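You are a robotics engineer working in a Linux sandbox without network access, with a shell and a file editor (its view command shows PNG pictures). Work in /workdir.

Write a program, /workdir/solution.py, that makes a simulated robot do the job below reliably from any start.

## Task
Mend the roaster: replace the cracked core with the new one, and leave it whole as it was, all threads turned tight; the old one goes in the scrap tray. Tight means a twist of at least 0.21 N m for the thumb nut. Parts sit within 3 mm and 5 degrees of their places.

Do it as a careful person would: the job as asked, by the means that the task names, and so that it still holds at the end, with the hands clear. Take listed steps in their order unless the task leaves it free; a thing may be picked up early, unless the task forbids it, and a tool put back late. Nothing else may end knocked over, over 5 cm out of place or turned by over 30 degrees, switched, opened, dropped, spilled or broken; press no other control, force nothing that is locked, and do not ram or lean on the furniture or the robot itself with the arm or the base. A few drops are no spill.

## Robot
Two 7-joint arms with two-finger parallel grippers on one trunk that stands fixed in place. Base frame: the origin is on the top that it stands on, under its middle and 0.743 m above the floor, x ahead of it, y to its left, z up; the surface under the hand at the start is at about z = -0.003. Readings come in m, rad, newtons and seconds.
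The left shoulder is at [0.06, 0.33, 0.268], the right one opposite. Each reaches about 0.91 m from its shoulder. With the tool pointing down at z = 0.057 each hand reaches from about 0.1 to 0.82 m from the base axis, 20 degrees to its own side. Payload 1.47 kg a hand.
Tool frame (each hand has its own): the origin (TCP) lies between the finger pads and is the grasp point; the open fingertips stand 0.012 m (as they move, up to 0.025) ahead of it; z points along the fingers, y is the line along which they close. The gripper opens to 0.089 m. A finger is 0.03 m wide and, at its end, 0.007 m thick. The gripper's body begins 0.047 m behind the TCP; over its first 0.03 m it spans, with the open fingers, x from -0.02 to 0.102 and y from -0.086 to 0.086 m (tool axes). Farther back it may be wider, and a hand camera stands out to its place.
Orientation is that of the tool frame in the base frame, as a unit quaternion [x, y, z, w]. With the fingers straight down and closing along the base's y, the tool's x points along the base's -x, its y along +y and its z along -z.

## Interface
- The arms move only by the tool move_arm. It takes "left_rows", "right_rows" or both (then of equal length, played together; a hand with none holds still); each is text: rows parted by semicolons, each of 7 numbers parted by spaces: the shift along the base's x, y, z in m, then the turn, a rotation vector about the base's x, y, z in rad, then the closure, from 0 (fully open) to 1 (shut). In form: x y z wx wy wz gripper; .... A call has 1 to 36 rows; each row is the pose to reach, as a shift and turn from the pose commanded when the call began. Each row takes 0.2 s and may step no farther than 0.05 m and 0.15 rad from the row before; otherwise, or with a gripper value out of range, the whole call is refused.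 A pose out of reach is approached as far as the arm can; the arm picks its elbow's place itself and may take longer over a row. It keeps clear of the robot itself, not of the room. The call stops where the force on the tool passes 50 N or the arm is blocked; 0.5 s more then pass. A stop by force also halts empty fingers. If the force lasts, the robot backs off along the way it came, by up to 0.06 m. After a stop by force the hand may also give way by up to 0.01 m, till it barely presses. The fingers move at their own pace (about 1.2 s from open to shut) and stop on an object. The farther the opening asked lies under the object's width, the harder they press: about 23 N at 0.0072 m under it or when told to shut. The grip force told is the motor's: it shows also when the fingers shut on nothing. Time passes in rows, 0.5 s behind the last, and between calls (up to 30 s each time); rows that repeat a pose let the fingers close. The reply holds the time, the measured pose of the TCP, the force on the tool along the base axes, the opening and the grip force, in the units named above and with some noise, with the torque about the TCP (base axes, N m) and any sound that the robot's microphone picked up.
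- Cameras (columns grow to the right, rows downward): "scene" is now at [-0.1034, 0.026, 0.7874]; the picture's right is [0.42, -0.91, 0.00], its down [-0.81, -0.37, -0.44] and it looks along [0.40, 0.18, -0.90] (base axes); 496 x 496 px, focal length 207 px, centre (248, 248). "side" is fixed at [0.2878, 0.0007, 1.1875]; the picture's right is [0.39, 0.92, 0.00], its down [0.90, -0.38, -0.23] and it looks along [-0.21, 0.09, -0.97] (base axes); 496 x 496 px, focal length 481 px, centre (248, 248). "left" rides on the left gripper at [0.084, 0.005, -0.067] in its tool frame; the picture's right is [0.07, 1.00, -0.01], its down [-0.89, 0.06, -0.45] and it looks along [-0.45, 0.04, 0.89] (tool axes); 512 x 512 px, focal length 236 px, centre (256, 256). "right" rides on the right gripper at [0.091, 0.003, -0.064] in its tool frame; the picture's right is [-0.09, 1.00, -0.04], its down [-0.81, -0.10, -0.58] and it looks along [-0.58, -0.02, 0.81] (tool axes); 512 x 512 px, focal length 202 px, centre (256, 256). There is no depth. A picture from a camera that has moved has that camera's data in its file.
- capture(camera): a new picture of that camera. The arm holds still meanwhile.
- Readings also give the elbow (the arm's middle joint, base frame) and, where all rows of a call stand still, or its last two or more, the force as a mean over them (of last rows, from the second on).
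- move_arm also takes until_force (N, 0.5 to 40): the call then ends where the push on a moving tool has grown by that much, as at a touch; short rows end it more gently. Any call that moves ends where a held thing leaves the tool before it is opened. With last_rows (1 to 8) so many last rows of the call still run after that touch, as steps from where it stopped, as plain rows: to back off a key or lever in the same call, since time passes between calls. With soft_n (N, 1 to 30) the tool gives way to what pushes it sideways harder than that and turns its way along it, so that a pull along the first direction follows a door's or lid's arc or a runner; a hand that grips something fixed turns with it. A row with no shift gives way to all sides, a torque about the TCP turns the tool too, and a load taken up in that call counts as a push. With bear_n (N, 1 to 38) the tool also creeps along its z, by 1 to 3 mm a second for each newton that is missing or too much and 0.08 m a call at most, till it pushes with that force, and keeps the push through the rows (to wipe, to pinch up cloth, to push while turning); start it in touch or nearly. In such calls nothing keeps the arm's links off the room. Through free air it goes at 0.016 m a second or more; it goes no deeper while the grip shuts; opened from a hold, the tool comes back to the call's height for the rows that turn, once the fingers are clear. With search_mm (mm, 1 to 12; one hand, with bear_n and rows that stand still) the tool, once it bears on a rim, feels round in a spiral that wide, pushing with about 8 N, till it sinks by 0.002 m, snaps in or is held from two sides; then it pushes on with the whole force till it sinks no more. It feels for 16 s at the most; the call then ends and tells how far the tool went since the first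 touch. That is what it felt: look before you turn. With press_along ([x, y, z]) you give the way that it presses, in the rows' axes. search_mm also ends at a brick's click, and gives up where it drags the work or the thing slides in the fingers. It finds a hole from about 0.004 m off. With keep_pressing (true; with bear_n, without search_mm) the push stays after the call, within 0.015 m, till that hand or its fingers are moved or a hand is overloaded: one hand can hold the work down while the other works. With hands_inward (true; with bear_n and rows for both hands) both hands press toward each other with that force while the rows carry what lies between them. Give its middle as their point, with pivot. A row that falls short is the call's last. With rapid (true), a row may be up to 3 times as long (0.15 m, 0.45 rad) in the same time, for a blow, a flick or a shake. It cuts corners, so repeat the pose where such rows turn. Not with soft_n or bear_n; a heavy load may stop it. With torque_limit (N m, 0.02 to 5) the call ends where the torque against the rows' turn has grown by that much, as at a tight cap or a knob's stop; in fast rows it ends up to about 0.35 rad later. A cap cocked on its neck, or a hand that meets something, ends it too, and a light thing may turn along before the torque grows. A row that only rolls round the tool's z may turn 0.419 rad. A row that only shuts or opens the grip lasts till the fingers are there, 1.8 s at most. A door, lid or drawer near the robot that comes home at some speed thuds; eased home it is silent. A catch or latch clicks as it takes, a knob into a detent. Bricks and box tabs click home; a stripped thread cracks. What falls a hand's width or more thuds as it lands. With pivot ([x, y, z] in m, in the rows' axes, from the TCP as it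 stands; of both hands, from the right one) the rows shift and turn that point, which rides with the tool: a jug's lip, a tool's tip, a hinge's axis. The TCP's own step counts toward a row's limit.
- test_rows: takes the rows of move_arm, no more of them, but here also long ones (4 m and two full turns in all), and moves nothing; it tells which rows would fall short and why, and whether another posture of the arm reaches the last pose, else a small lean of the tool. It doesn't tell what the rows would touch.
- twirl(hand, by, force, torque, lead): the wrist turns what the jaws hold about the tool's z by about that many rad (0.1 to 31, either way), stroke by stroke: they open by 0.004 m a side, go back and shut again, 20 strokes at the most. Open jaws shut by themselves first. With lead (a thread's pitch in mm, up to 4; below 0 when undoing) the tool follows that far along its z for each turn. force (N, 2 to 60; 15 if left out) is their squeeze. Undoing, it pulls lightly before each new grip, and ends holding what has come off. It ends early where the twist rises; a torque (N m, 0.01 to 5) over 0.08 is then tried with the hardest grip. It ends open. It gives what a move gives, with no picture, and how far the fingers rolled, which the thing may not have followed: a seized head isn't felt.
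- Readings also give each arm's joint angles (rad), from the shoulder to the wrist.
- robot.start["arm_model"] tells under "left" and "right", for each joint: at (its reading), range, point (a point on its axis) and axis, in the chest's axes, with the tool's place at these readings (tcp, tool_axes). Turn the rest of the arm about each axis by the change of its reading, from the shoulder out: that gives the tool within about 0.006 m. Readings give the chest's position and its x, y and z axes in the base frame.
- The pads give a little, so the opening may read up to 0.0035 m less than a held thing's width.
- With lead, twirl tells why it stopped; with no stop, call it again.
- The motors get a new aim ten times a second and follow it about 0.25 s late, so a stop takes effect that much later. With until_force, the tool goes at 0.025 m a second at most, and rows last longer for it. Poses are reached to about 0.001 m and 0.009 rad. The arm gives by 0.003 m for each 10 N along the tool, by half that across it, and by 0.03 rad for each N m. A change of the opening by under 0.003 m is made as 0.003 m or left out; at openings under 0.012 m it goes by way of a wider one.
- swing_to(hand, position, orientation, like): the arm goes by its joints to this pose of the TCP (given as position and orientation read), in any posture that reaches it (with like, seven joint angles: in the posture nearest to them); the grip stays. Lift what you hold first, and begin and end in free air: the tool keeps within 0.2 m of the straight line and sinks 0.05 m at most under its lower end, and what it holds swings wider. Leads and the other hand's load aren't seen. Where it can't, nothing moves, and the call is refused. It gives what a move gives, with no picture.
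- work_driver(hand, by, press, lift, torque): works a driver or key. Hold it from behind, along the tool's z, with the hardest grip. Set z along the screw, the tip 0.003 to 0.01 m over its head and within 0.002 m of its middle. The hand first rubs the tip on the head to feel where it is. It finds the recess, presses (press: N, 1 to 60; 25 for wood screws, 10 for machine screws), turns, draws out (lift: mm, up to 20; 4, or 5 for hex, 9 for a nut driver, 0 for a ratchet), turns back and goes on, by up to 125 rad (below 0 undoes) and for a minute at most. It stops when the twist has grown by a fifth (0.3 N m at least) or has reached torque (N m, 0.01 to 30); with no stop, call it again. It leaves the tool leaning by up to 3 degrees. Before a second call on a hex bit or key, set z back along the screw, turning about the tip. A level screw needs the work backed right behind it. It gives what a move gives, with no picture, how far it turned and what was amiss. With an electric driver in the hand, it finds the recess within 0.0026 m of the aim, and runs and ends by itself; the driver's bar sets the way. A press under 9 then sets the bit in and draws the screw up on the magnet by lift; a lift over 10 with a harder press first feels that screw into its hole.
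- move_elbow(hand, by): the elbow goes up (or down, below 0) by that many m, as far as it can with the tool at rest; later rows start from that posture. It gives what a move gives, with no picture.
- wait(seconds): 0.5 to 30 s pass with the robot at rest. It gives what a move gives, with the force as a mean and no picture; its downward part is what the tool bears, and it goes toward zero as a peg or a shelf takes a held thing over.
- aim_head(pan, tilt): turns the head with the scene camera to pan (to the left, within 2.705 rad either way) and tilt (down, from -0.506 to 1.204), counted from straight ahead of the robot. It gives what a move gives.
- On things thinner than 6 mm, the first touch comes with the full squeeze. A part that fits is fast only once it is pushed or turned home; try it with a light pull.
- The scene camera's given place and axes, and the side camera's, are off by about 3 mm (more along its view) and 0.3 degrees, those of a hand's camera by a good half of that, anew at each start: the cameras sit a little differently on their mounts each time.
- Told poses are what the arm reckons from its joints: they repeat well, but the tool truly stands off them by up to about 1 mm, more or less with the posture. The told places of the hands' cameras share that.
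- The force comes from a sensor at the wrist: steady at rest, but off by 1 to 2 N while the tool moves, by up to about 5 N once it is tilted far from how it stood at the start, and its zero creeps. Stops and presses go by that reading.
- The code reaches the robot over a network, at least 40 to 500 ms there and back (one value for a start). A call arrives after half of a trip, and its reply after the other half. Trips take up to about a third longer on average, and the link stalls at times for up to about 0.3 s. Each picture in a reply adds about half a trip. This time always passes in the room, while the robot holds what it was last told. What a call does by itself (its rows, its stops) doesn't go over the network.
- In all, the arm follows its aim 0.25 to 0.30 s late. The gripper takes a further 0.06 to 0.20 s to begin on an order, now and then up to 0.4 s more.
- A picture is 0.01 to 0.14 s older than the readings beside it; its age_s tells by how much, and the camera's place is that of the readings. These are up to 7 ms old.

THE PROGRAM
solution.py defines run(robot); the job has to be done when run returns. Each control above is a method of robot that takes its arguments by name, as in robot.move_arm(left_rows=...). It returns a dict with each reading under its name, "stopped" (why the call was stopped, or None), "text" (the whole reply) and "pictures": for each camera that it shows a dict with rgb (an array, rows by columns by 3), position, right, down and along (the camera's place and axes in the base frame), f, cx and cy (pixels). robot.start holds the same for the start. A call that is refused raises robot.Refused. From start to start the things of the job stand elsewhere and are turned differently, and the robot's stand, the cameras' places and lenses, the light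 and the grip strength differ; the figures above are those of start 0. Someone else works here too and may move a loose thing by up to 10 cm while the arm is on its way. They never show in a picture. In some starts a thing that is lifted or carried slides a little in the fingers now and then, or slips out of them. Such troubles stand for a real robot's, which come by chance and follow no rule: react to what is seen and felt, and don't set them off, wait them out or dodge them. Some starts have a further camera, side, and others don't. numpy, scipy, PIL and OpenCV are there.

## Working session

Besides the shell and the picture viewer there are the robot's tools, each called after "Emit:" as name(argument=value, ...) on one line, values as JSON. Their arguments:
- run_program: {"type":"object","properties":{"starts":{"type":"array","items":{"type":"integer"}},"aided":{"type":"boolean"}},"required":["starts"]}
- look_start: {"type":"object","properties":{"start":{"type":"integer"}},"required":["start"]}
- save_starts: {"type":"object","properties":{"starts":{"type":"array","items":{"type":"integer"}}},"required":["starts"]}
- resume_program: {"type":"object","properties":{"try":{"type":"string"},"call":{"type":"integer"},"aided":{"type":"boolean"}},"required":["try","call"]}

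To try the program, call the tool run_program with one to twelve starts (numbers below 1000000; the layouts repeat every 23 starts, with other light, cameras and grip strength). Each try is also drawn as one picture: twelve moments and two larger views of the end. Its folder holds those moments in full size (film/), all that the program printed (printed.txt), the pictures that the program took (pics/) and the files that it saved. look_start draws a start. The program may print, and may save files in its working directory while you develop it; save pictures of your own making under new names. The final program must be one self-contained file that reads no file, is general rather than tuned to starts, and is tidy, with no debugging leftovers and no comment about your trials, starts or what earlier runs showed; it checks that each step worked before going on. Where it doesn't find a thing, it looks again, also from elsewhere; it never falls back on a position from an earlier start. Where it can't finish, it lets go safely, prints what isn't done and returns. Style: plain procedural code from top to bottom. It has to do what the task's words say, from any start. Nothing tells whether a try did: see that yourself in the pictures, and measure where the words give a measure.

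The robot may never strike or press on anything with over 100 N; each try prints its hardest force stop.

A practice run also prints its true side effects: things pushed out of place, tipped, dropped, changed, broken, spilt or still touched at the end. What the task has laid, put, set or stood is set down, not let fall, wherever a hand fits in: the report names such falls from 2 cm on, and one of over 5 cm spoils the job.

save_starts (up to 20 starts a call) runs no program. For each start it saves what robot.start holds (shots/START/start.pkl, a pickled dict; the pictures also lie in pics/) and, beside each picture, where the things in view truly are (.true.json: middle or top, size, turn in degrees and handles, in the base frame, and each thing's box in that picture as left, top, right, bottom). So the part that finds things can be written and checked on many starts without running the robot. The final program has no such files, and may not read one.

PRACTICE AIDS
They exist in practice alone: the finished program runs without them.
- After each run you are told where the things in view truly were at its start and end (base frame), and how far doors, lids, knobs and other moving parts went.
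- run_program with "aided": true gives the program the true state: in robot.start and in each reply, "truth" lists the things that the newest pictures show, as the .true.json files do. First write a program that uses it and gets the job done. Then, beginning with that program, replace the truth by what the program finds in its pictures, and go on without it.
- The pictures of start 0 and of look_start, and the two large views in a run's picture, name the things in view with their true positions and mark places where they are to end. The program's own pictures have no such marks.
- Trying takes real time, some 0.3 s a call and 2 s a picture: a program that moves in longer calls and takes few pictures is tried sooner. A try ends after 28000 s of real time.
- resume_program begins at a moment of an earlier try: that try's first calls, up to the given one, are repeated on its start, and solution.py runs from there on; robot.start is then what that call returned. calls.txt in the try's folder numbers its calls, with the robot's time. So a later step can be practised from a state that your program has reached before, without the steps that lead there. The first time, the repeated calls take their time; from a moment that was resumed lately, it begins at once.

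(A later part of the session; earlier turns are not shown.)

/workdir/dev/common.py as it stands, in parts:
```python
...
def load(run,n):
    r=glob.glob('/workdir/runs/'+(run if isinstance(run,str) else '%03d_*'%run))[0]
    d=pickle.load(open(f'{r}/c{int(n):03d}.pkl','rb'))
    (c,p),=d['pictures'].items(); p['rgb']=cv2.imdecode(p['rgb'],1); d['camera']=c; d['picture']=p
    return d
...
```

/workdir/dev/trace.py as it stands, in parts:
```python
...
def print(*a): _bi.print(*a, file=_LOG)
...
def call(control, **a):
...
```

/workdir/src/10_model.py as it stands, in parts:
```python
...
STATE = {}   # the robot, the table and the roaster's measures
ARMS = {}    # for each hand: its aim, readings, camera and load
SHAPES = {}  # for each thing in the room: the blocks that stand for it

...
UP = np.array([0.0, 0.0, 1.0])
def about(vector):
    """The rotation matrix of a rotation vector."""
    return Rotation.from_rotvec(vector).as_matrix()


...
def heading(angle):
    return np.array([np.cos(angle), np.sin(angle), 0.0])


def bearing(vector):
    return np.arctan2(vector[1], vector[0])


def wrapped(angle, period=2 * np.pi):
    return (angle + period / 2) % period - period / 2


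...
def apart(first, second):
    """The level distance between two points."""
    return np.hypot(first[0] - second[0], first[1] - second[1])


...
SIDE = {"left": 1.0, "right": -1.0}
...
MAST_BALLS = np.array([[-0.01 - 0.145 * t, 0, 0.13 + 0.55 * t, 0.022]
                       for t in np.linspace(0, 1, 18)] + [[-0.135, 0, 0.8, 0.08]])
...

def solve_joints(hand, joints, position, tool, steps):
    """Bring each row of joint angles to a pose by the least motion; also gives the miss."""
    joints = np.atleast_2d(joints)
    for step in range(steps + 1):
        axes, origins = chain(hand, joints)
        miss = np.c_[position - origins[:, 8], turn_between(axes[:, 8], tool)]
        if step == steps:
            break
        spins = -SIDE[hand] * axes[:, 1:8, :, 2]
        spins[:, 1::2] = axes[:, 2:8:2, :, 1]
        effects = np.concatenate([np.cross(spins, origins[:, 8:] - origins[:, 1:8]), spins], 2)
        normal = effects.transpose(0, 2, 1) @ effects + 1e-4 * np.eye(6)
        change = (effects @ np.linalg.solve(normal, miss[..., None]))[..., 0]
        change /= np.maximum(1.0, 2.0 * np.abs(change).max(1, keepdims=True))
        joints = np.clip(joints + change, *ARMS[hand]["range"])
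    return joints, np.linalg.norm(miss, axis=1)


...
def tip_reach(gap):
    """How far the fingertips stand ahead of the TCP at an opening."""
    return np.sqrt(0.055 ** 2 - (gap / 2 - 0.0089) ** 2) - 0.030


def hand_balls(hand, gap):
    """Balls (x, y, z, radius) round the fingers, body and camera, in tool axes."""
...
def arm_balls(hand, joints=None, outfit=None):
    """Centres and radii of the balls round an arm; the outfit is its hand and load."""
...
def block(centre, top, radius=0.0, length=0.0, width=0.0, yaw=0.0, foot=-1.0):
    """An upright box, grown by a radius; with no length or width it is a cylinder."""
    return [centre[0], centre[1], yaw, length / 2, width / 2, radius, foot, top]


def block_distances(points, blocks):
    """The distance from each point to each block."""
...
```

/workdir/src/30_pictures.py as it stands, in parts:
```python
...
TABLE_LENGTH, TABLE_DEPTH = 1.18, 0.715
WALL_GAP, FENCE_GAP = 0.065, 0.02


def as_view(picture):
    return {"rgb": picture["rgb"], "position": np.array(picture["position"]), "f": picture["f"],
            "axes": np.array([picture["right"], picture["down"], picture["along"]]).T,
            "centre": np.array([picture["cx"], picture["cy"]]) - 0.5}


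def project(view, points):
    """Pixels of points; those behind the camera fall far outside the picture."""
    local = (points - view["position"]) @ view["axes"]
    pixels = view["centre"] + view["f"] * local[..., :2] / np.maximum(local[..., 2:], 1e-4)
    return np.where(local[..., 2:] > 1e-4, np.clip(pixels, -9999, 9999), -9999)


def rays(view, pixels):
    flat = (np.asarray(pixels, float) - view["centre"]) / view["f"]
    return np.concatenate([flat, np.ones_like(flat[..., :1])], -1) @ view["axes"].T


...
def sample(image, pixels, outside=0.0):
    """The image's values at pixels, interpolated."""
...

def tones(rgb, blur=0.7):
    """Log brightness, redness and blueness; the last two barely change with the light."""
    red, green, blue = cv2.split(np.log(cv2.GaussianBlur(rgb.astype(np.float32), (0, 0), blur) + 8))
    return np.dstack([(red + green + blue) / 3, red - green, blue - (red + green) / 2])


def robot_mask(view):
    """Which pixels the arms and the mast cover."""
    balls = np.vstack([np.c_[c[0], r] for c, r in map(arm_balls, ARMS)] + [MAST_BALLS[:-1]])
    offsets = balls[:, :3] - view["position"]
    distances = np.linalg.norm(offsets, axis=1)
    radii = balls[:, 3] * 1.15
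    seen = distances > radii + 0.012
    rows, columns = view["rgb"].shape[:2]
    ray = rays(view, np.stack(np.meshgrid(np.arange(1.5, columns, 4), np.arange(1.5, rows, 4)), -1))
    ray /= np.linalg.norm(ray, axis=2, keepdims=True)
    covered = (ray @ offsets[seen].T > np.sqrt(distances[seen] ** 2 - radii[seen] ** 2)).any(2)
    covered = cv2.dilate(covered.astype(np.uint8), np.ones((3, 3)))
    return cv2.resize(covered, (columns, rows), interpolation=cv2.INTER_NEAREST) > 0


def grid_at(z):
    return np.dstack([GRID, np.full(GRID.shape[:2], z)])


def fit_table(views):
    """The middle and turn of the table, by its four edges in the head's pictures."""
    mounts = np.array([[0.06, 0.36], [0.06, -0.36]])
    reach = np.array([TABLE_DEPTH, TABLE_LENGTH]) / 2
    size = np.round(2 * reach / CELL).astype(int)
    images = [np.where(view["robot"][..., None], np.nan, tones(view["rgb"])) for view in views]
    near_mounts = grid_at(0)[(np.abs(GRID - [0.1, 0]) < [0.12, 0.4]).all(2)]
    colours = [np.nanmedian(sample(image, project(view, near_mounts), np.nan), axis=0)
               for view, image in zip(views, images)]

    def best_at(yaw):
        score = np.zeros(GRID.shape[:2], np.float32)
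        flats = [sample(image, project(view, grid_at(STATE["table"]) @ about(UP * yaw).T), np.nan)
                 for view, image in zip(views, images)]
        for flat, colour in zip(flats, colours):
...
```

View /workdir/pics/m.png

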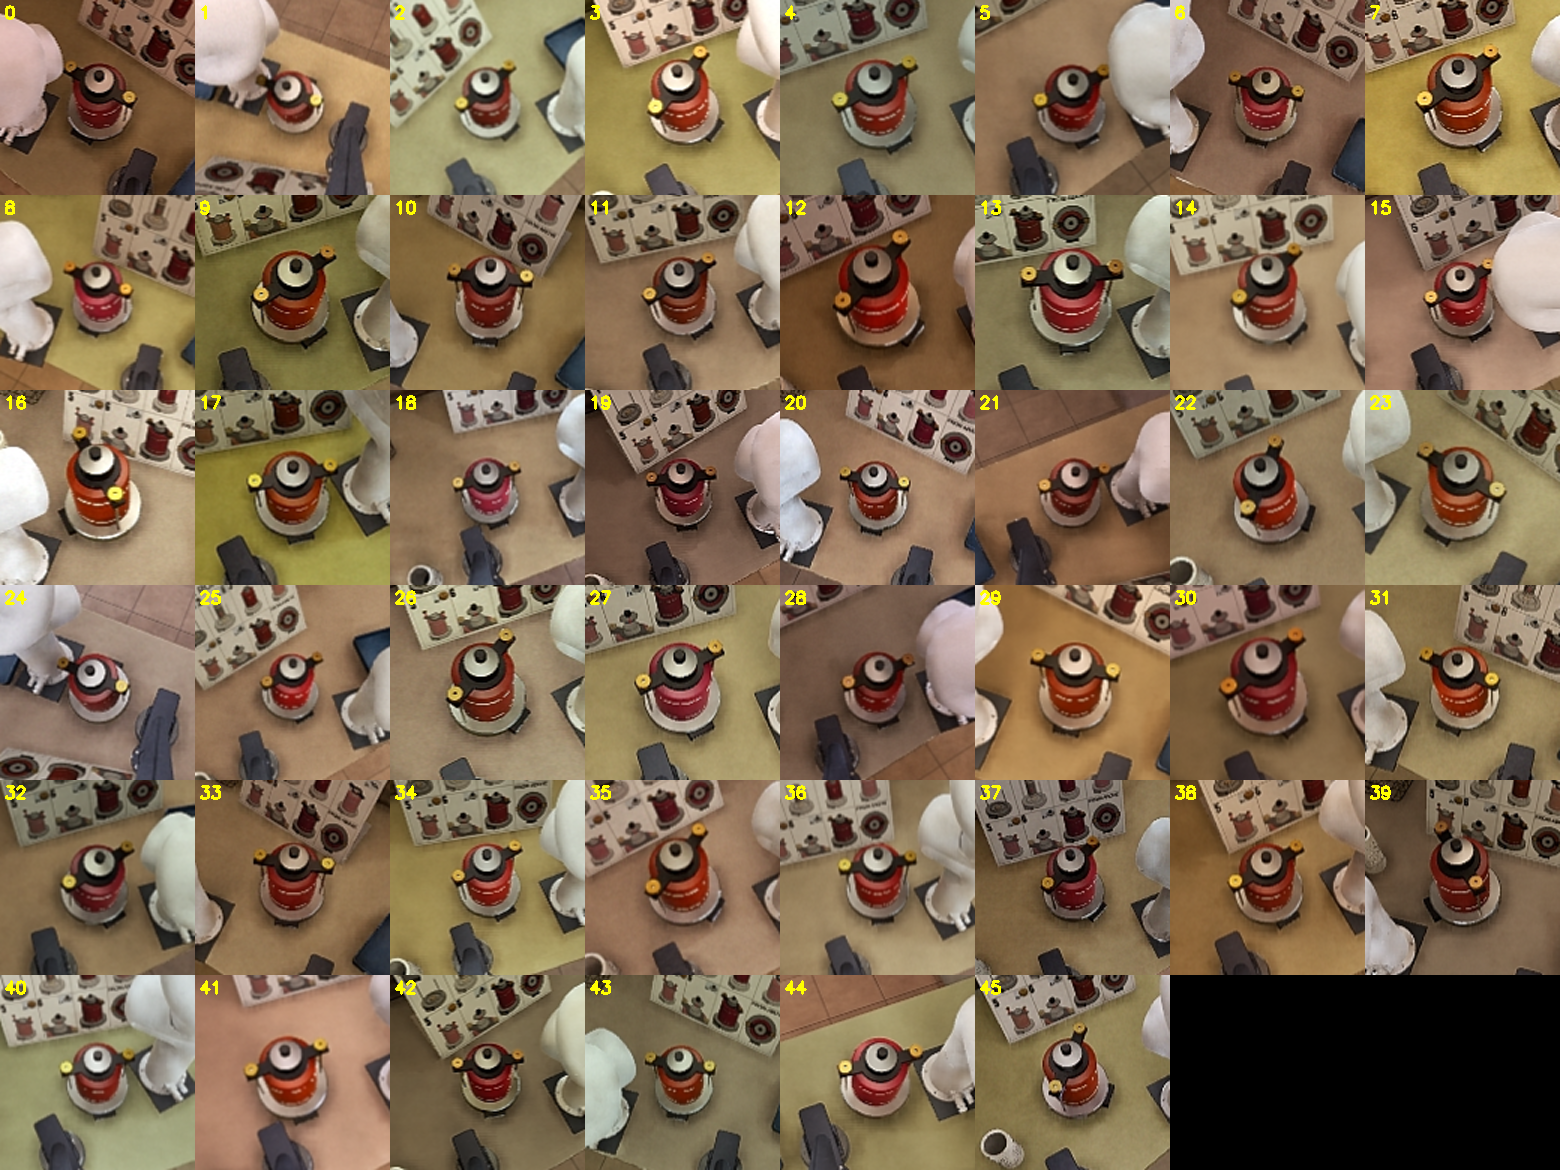

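```bash
cd /workdir && python3 - <<'E'
import pickle
d=pickle.load(open('shots/3/start.pkl','rb'))
print(d.keys()); m=d['arm_model']; print(type(m), m.keys() if hasattr(m,'keys') else '', str(m['left'])[:700]); print({k:v for k,v in d['pictures']['left'].items() if k!='rgb'})
E
cat > src/35_parts.py <<'E'


# ------------------------------------------------------------ part models

# Each kind of part is described at the nominal size, from the middle of its foot:
#   solids  blocks that it fills
#   edges   points, with their directions, on the edges that show in a picture
#   walls   upright round walls (radius, foot, top, x), whose outline shows as well
#   cues    pairs of points, with the way in which the first one's tone differs
BRIGHTER, REDDER, YELLOWER = (2.0, 0.0, 0.0), (0.0, 3.0, 0.0), (0.0, 0.0, -2.5)
ROD_X, ROD_TOP = 0.0728, 0.181


def ring(radius, z, x=0.0, count=None):
    angles = np.linspace(0, 2 * np.pi, count or int(np.clip(radius * 2200, 14, 56)), endpoint=False)
    cos, sin, zero = np.cos(angles), np.sin(angles), np.zeros_like(angles)
    return np.c_[x + radius * cos, radius * sin, zero + z, -sin, cos, zero]


def line(first, second, count):
    return np.c_[np.linspace(first, second, count), np.tile(np.subtract(second, first), (count, 1))]


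def cue(first, second, tone):
    return np.c_[first[:, :3], second[:, :3], np.tile(tone, (len(first), 1))]


def ring_cue(first, second, tone, count=8):
    return cue(ring(*first, count=count), ring(*second, count=count), tone)


def yoke_line(way, y, count):
    return line([way * 0.046, y, 0.0108], [way * 0.084, y, 0.0108], count)


KINDS = {
    "base": dict(
        solids=[block([0, 0], 0.03, 0.0815, foot=0)]
        + [block([x, 0], ROD_TOP, 0.003, foot=0) for x in (ROD_X, -ROD_X)],
        edges=[ring(0.0815, 0.03), ring(0.0512, 0.033), ring(0.0212, 0.04),
               ring(0.00205, ROD_TOP, ROD_X, 24), ring(0.00205, ROD_TOP, -ROD_X, 24)],
        walls=[(0.0029, 0.05, 0.175, x) for x in (ROD_X, -ROD_X)],
        cues=[ring_cue((0.098, 0.0), (0.072, 0.03), YELLOWER)]),
    "core": dict(
        solids=[block([0, 0], 0.123, 0.029, foot=0)],
        edges=[ring(0.029, 0.123), ring(0.0228, 0.1226), ring(0.0293, 0.001)],
        walls=[(0.0293, 0.005, 0.118, 0)],
        cues=[ring_cue((0.026, 0.123), (0.016, 0.123), BRIGHTER, 12)]),
    "jacket": dict(
        solids=[block([0, 0], 0.129, 0.0578, foot=0), block([0, 0], 0.161, 0.0283, foot=0)],
        edges=[ring(0.0283, 0.161), ring(0.0238, 0.1605), ring(0.058, 0.1285), ring(0.0595, 0.001)],
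        walls=[(0.059, 0.005, 0.122, 0)],
        cues=[ring_cue((0.051, 0.13), (0.08, 0.13), REDDER),
              ring_cue((0.051, 0.13), (0.026, 0.161), REDDER)]),
    "yoke": dict(
        solids=[block([0, 0], 0.0108, 0, 0.175, 0.0254, foot=0), block([0, 0], 0.0108, 0.0432, foot=0)],
        edges=[ring(0.0432, 0.0108)[np.r_[4:25, 32:53]], ring(0.032, 0.0108, count=24)]
        + [yoke_line(way, y, 10) for way in (1, -1) for y in (0.0127, -0.0127)]
        + [line([x, -0.01, 0.0108], [x, 0.01, 0.0108], 8) for x in (0.0875, -0.0875)],
        walls=[],
        cues=[cue(yoke_line(way, 2.8 * y, 3), yoke_line(way, y, 3), BRIGHTER)
              for way in (1, -1) for y in (0.008, -0.008)]
        + [ring_cue((0.052, 0.0108), (0.0375, 0.0108), BRIGHTER)[[1, 2, 3, 5, 6, 7]]]),
    "nut": dict(
        solids=[block([0, 0], 0.0158, 0.0125, foot=0)],
        edges=[ring(0.0126, 0.0158, count=36), ring(0.003, 0.0158, count=20)],
        walls=[],
        cues=[ring_cue((0.008, 0.0158), (0.0, 0.0158), BRIGHTER, 5),
              ring_cue((0.008, 0.0158), (0.022, 0.0158), YELLOWER, 5)]),
    "lid": dict(
        solids=[block([0, 0], 0.01, 0.0309, foot=0), block([0, 0], 0.0325, 0.011, foot=0)],
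        edges=[ring(0.0309, 0.01), ring(0.011, 0.0325), ring(0.008, 0.036)],
        walls=[],
        cues=[ring_cue((0.023, 0.012), (0.004, 0.036), BRIGHTER, 12)]),
}
# The parts of the whole roaster from the bottom up, each with its kind and its seat on the base.
PARTS = {"base": ("base", [0, 0, 0]), "cracked core": ("core", [0, 0, 0.03]),
         "jacket": ("jacket", [0, 0, 0.03]), "yoke": ("yoke", [0, 0, 0.1598]),
         "first nut": ("nut", [ROD_X, 0, 0.1706]), "second nut": ("nut", [-ROD_X, 0, 0.1706]),
         "lid": ("lid", [0, 0, 0.1837]), "new core": ("core", [0, 0, 0.03])}


def kind_of(name):
    return KINDS[PARTS[name][0]]


def pose_of(name):
    """Where a part's foot is, and its axes; a held part is kept in its tool's frame."""
    thing = THINGS[name]
    if thing["where"] not in ARMS:
        return thing["place"], thing["axes"]
    arm = ARMS[thing["where"]]
    return arm["position"] + arm["tool"] @ thing["place"], arm["tool"] @ thing["axes"]


def set_pose(name, place, axes, where=None):
    """Note a part's pose, and where it is: seated, loose or in a hand."""
    where = where or THINGS[name]["where"]
    if where in ARMS:
        tool = ARMS[where]["tool"]
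        place, axes = (place - ARMS[where]["position"]) @ tool, tool.T @ axes
    THINGS[name] = {"where": where, "place": place, "axes": axes}


def on_part(name, points):
    """Points of a part's model in the base frame."""
    place, axes = pose_of(name)
    return place + STATE["scale"] * np.asarray(points) @ axes.T


def parts_that_are(where):
    return [name for name in PARTS if name in THINGS and THINGS[name]["where"] == where]
E
cat > src/36_fitting.py <<'E'


# ----------------------------------------------------------- finding parts

def hidden(view, points):
    """Which points lie behind a part, behind the robot or outside the picture."""
    toward = view["position"] - points
    toward /= np.linalg.norm(toward, axis=1, keepdims=True)
    steps = np.cumsum(np.geomspace(0.002, 0.012, 45))[:, None, None]
    trail = points + steps * toward
    ahead = (trail - view["position"]) @ view["axes"][:, 2] > 0.02
    blocked = np.zeros(ahead.shape, bool)
    for name in THINGS:
        place, axes = pose_of(name)
        local = (trail - place) @ axes / STATE["scale"]
        blocked |= block_distances(local, kind_of(name)["solids"]).min(2) < -0.0007
    if view["camera"] in ARMS:
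        local = (trail - view["tcp"]) @ view["tool"]
        blocked |= block_distances(local, view["fingers"]).min(2) < 0.0005
    return (blocked & ahead).any(0) | (sample(view["arms"], project(view, points), 1.0) > 0)


def outline(name, view):
    """The points, with directions, where a part should show an edge in a picture."""
    place, axes = pose_of(name)
    eye = (view["position"] - place) @ axes / STATE["scale"]
    rows = list(kind_of(name)["edges"])
    for radius, foot, top, x in kind_of(name)["walls"]:
        if apart(eye, [x, 0]) > 1.15 * radius:
            for way in (1, -1):
                angle = bearing(eye - [x, 0, 0]) + way * np.arccos(radius / apart(eye, [x, 0]))
                limb = radius * heading(angle) + [x, 0, 0]
                rows.append(line(limb + UP * foot, limb + UP * top, 10))
    rows = np.vstack(rows)
    rows = np.c_[on_part(name, rows[:, :3]), rows[:, 3:] @ axes.T]
    return rows[~hidden(view, rows[:, :3])]


def nearest_edges(view, pixels, normals, window):
    """How far along its normal each pixel has an edge, and whether it has one at all."""
    offsets = np.arange(-window - 0.5, window + 0.6, 0.5)
    across = pixels[:, None] + offsets[:, None] * normals[:, None]
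    strength, crosswise = (
        np.linalg.norm(sample(view["smooth"], across + step) - sample(view["smooth"], across - step), axis=2)
        for step in (0.6 * normals[:, None], 0.6 * normals[:, None, ::-1] * [1, -1]))
    before, here, after = strength[:, :-2], strength[:, 1:-1], strength[:, 2:]
    peaks = (here >= before) & (here > after) & (here > 2 * crosswise[:, 1:-1]) & (here > view["grain"])
    merit = peaks * np.sqrt(here) / (1 + (offsets[1:-1] / window) ** 2)
    best = np.arange(len(pixels)), merit.argmax(1)
    bend = np.minimum(before - 2 * here + after, -1e-6)
    return (offsets[1:-1] + np.clip(0.25 * (before - after) / bend, -0.25, 0.25))[best], peaks[best]


def fit(names, views, spread, frame=np.eye(3), pivot=None, calibrate=False, least=0.5):
    """Move parts as one until their outlines lie on the edges in the pictures.

    The spread tells how far they may be off: three shifts and three turns in
    the frame's axes, and their growth. Gives the share of the outline that has
    an edge; under the least share the parts are left as they were.
    """
    pivot = pose_of(names[0])[0] if pivot is None else pivot
    outlines = [(view, np.vstack([outline(name, view) for name in names])) for view in views]
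    outlines = [(view, rows) for view, rows in outlines if len(rows) >= 15]
    if not outlines:
        return 0.0
    normals = [project(view, rows[:, :3] + 1e-3 * rows[:, 3:]) - project(view, rows[:, :3])
               for view, rows in outlines]
    normals = [n[:, ::-1] * [1, -1] / np.linalg.norm(n, axis=1, keepdims=True) for n in normals]
    spread = np.r_[spread, np.tile(MOUNT_SPREAD, 2) * calibrate]
    free = np.flatnonzero(spread)
    mounts = np.r_[np.zeros(7), ARMS["left"]["mount"], ARMS["right"]["mount"]]

    def changes(guess):
        return guess @ np.diag(spread)[free]

    def carried(change, points):
        turn = np.swapaxes(about(change[..., 3:6] @ frame.T), -1, -2)
        growth = 1 + change[..., None, 6:7]
        return pivot + change[..., None, :3] @ frame.T + (points - pivot) @ turn * growth

    def pixels(guess):
        change = changes(guess)
        mount = dict(zip(SIDE, (mounts + change)[7:].reshape(2, 6)))
        return [project(remounted(view, mount), carried(change, rows[:, :3])) for view, rows in outlines]

    def edges(guess, window):
        found = [nearest_edges(view, spots, normal, window)
                 for (view, _), spots, normal in zip(outlines, pixels(guess), normals)]
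        return map(np.concatenate, zip(*found))

    def refined(guess):
        here = np.vstack(pixels(guess))
        slopes = np.stack([((np.vstack(pixels(guess + step)) - here) * np.vstack(normals)).sum(1) / 0.01
                           for step in 0.01 * np.eye(len(free))], 1)
        for window in (5, 5, 4, 3, 3, 2, 2, 2):
            offsets, found = edges(guess, window)
            weighed = slopes.T * (0.4 * found / (1 + (3 * offsets / window) ** 2))
            guess = guess + np.linalg.solve(weighed @ slopes + np.eye(len(free)),
                                            weighed @ offsets - guess - mounts[free] / spread[free])
        offsets, found = edges(guess, 2)
        return np.mean(found * np.exp(-(offsets / 1.2) ** 2)), guess

    guesses = STATE["dice"].normal(size=(2000, len(free))) * (free < 7)
    support = 0.0
    for (view, rows), normal in zip(outlines, normals):
        some = slice(None, None, len(rows) // 90 + 1)
        x, y = normal[some].T
        field = sample(view["field"], project(view, carried(changes(guesses), rows[some, :3])))
        support = support + (field * np.c_[x * x - y * y, 2 * x * y]).sum((1, 2))
    starts = [np.zeros(len(free)), *guesses[np.argsort(-support)[:4]]]
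    share, guess = max(map(refined, starts), key=lambda result: result[0] - 0.003 * result[1] @ result[1])
    if share >= least:
        change = changes(guess)
        for name in names:
            place, axes = pose_of(name)
            set_pose(name, carried(change, place[None])[0], about(frame @ change[3:6]) @ axes)
        STATE["scale"] *= 1 + change[6]
        ARMS["left"]["mount"], ARMS["right"]["mount"] = (mounts + change)[7:].reshape(2, 6)
    return share


def is_round(names):
    return not {"base", "yoke"} & set(names)


def likely_poses(names, views, places, count):
    """The places and turns at which the pictures' tones look most like the parts."""
    place, axes = pose_of(names[0])
    cues = [np.vstack(kind_of(name)["cues"]) for name in names]
    pairs = np.vstack([on_part(name, rows[:, :6].reshape(-1, 3)) for name, rows in zip(names, cues)])
    pairs, ways = (pairs - place) @ axes, np.vstack(cues)[:, 6:].astype(np.float32)

    def likeness(spots, yaw):
        points = spots[:, None] + pairs @ about(UP * yaw).T
        seen = [sample(view["tones"], project(view, points), np.nan) for view in views]
        return sum(np.nan_to_num(np.tanh(((s[:, ::2] - s[:, 1::2]) * ways).sum(2)) - 0.3).mean(1)
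                   for s in seen)

    places = places[np.argsort(-likeness(places, 0.0))[:1500]]
    yaws = [0.0] if is_round(names) else np.radians(np.arange(0, 180, 6))
    scores = np.stack([likeness(places, yaw) for yaw in yaws], 1)
    poses = []
    while len(poses) < count and scores.max() > 0:
        spot, turn = np.unravel_index(scores.argmax(), scores.shape)
        poses.append((places[spot], yaws[turn]))
        scores[apart(places.T, places[spot]) < 0.015] = -1
    return poses


def put_at(names, place, yaw):
    """Suppose parts to stand upright at a place, turned by as little as their symmetry allows."""
    old_place, old_axes = pose_of(names[0])
    old_yaw = bearing(old_axes[:, 0])
    turn = about(UP * (old_yaw + wrapped(yaw - old_yaw, np.pi) * (not is_round(names)))) @ old_axes.T
    for name in names:
        own_place, own_axes = pose_of(name)
        set_pose(name, place + turn @ (own_place - old_place), turn @ own_axes)


def level_spread(names, shift, turn=0.04, rise=0.0, growth=0.0):
    return [shift, shift, rise, 0, 0, 0 if is_round(names) else turn, growth]


def find(names, views, places, growth=0.0, least=0.55, count=5):
    """Look for parts that stand upright at any of some places; gives how well they were seen."""
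    before, best = (dict(THINGS), STATE["scale"]), None
    for place, yaw in likely_poses(names, views, places, count):
        put_at(names, place, yaw)
        fit(names, views, level_spread(names, 0.004, growth=growth), least=0.0)
        share = fit(names, views, level_spread(names, 0.002, rise=0.001, growth=growth), least=0.0)
        if share >= least:
            least, best = share, (dict(THINGS), STATE["scale"])
        THINGS.update(before[0])
        STATE["scale"] = before[1]
    if best is None:
        return 0.0
    THINGS.update(best[0])
    STATE["scale"] = best[1]
    return least
E
python3 - <<'E'
s=open('/workdir/src/10_model.py').read()
s=s.replace("SHAPES = {}  # for each thing in the room: the blocks that stand for it","THINGS = {}  # for each part of the roaster: where it is\nSHAPES = {}  # for each other thing in the room: the blocks that stand for it")
open('/workdir/src/10_model.py','w').write(s)
s=open('/workdir/src/30_pictures.py').read()
a=s.index('def as_view'); b=s.index('def project')
s=s[:a]+s[b:]
a=s.index('def robot_mask'); b=s.index('def grid_at')
s=s[:a]+'''def finger_blocks(gap):
    """Blocks round the fingers and the gripper's body, in tool axes."""
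    tip, blocks = tip_reach(gap), [block([0, 0], -0.05, 0.02, 0.045, 0.07, foot=-0.15)]
    for way in (1, -1):
        for top, inner, width in ((0.0, 0.0, 0.0075), (0.012, 0.0, 0.011), (0.03, 0.0, 0.018),
                                  (0.042, 0.002, 0.036), (0.056, 0.002, 0.055)):
            blocks.append(block([0, way * (gap / 2 + inner + width / 2)], tip - top, 0,
                                0.03 + 0.08 * top, width, foot=-0.07))
    return blocks


def covered(view, hits):
    """A mask of the pixels whose rays hit something, by a test on unit rays."""
    rows, columns = view["smooth"].shape[:2]
    ray = rays(view, np.stack(np.meshgrid(np.arange(1.5, columns, 4), np.arange(1.5, rows, 4)), -1))
    mask = hits(ray / np.linalg.norm(ray, axis=2, keepdims=True)).astype(np.float32)
    return cv2.resize(cv2.dilate(mask, np.ones((3, 3))), (columns, rows), interpolation=cv2.INTER_NEAREST)


def meets_arms(view, ray):
    """Which rays meet the mast or the arms, leaving out the camera's own hand."""
    balls = [MAST_BALLS[:-1]]
    for hand in ARMS:
        outfit = hand_balls(hand, ARMS[hand]["gap"])
        centres, radii = arm_balls(hand, outfit=outfit[:0] if hand == view["camera"] else outfit)
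        balls.append(np.c_[centres[0], radii])
    offsets, radii = np.vstack(balls)[:, :3] - view["position"], np.vstack(balls)[:, 3] * 1.1
    distances = np.linalg.norm(offsets, axis=1)
    seen = distances > radii + 0.012
    return (ray @ offsets[seen].T > np.sqrt(distances[seen] ** 2 - radii[seen] ** 2)).any(2)


def meets_fingers(view, ray):
    eye, ray = (view["position"] - view["tcp"]) @ view["tool"], (ray @ view["tool"])[..., None, :]
    x, y, _, half_length, half_width, radius, foot, top = np.array(view["fingers"]).T
    half = np.c_[half_length + radius, half_width + radius, (top - foot) / 2] / np.abs(ray)
    middle = (np.c_[x, y, (top + foot) / 2] - eye) / ray
    return (np.maximum((middle - half).max(-1), 0) < (middle + half).min(-1)).any(-1)


def remounted(view, mounts):
    """A view with its camera's place corrected by how that sits on its hand."""
    if view["camera"] not in mounts:
        return view
    shift, turn = mounts[view["camera"]].reshape(2, 3) @ view["tool"].T
    return {**view, "position": view["told"][0] + shift, "axes": about(turn) @ view["told"][1]}


def as_view(camera, picture):
    """A picture with its camera's place, its edges, its tones and what the robot hides."""
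    told = np.array(picture["position"]), np.array([picture[k] for k in ("right", "down", "along")]).T
    smooth = cv2.GaussianBlur(picture["rgb"].astype(np.float32), (0, 0), 0.7)
    dx, dy = (cv2.Sobel(smooth, -1, *order, scale=0.15) for order in ((1, 0), (0, 1)))
    power = (dx * dx + dy * dy).sum(2)
    grain = max(2.2 * np.sqrt(np.percentile(power, 35)), 2.5)
    field = np.dstack([(dx * dx - dy * dy).sum(2), 2 * (dx * dy).sum(2)]) / (power + 9 * grain ** 2)[..., None]
    view = {"camera": camera, "told": told, "position": told[0], "axes": told[1], "f": picture["f"],
            "centre": np.array([picture["cx"], picture["cy"]]) - 0.5, "smooth": smooth,
            "grain": grain, "field": cv2.GaussianBlur(field.astype(np.float32), (0, 0), 1.2)}
    fingers = 0.0
    if camera in ARMS:
        arm = ARMS[camera]
        view.update(tcp=arm["position"], tool=arm["tool"], fingers=finger_blocks(arm["gap"]))
        view = remounted(view, {camera: arm["mount"]})
        fingers = covered(view, lambda ray: meets_fingers(view, ray))
    view["arms"] = covered(view, lambda ray: meets_arms(view, ray))
    view["tones"] = np.where((view["arms"] + fingers > 0)[..., None], np.nan, tones(smooth))
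    return view


def look(camera):
    return as_view(camera, call("capture", camera=camera)["pictures"][camera])


'''+s[b:]
s=s.replace('''def tones(rgb, blur=0.7):''','def tones(rgb):').replace("np.log(cv2.GaussianBlur(rgb.astype(np.float32), (0, 0), blur) + 8)","np.log(rgb + 8)")
s=s.replace('''    images = [np.where(view["robot"][..., None], np.nan, tones(view["rgb"])) for view in views]\n''','''    images = [view["tones"] for view in views]\n''')
s=s.replace("WALL_GAP, FENCE_GAP = 0.065, 0.02\n","WALL_GAP, FENCE_GAP = 0.065, 0.02\nMOUNT_SPREAD = np.array([0.002, 0.002, 0.002, 0.002, 0.002, 0.002])\n")
open('/workdir/src/30_pictures.py','w').write(s)
E
```

```text
dict_keys(['stopped', 'text', 't', 'left_position', 'left_orientation', 'left_wrist_force', 'left_moment', 'left_finger_gap', 'left_grip_force', 'left_joint angles', 'left_elbow', 'right_position', 'right_orientation', 'right_wrist_force', 'right_moment', 'right_finger_gap', 'right_grip_force', 'right_joint angles', 'right_elbow', 'chest position', 'chest axes', 'head pan, tilt', 'pictures', 'arm_model'])
<class 'dict'> dict_keys(['left', 'right']) {'at': [0.58626, 0.04311, 0.21974, 1.42942, -0.00855, 1.66819, -2.33752], 'range': [[-3.05433, 3.05433], [-2.02458, 2.05949], [-3.05433, 3.05433], [-0.05236, 3.15905], [-3.05433, 3.05433], [-1.65806, 3.10669], [-3.05433, 3.05433]], 'point': [[0.06, 0.33, 0.0], [0.06, 0.33, 0.0], [0.0705, 0.323, 0.2928], [0.1069, 0.2852, 0.2906], [0.3383, 0.0456, 0.4016], [0.3383, 0.0456, 0.4016], [0.3911, -0.0094, 0.3047]], 'axis': [[0.0, 0.0, -1.0], [0.5532, 0.833, 0.0], [-0.036, 0.0239, -0.9991], [0.7213, 0.6926, -0.0094], [-0.6899, 0.7171, -0.0991], [0.7207, 0.6932, -0.0008], [-0.0007, 0.0019, 1.0]], 'slides': [False, False, False, False, False, False, False], 'tcp': [0.3912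, -0.0097, 0.155], 'tool_axes':
{'position': array([ 0.3018, -0.0077,  0.4907]), 'right': array([-0.0506,  0.9987,  0.0079]), 'down': array([0.8775, 0.0406, 0.4777]), 'along': array([ 0.4767,  0.031 , -0.8785]), 'f': 244.3, 'cx': 256.0, 'cy': 256.0, 'age_s': 0.042}
```

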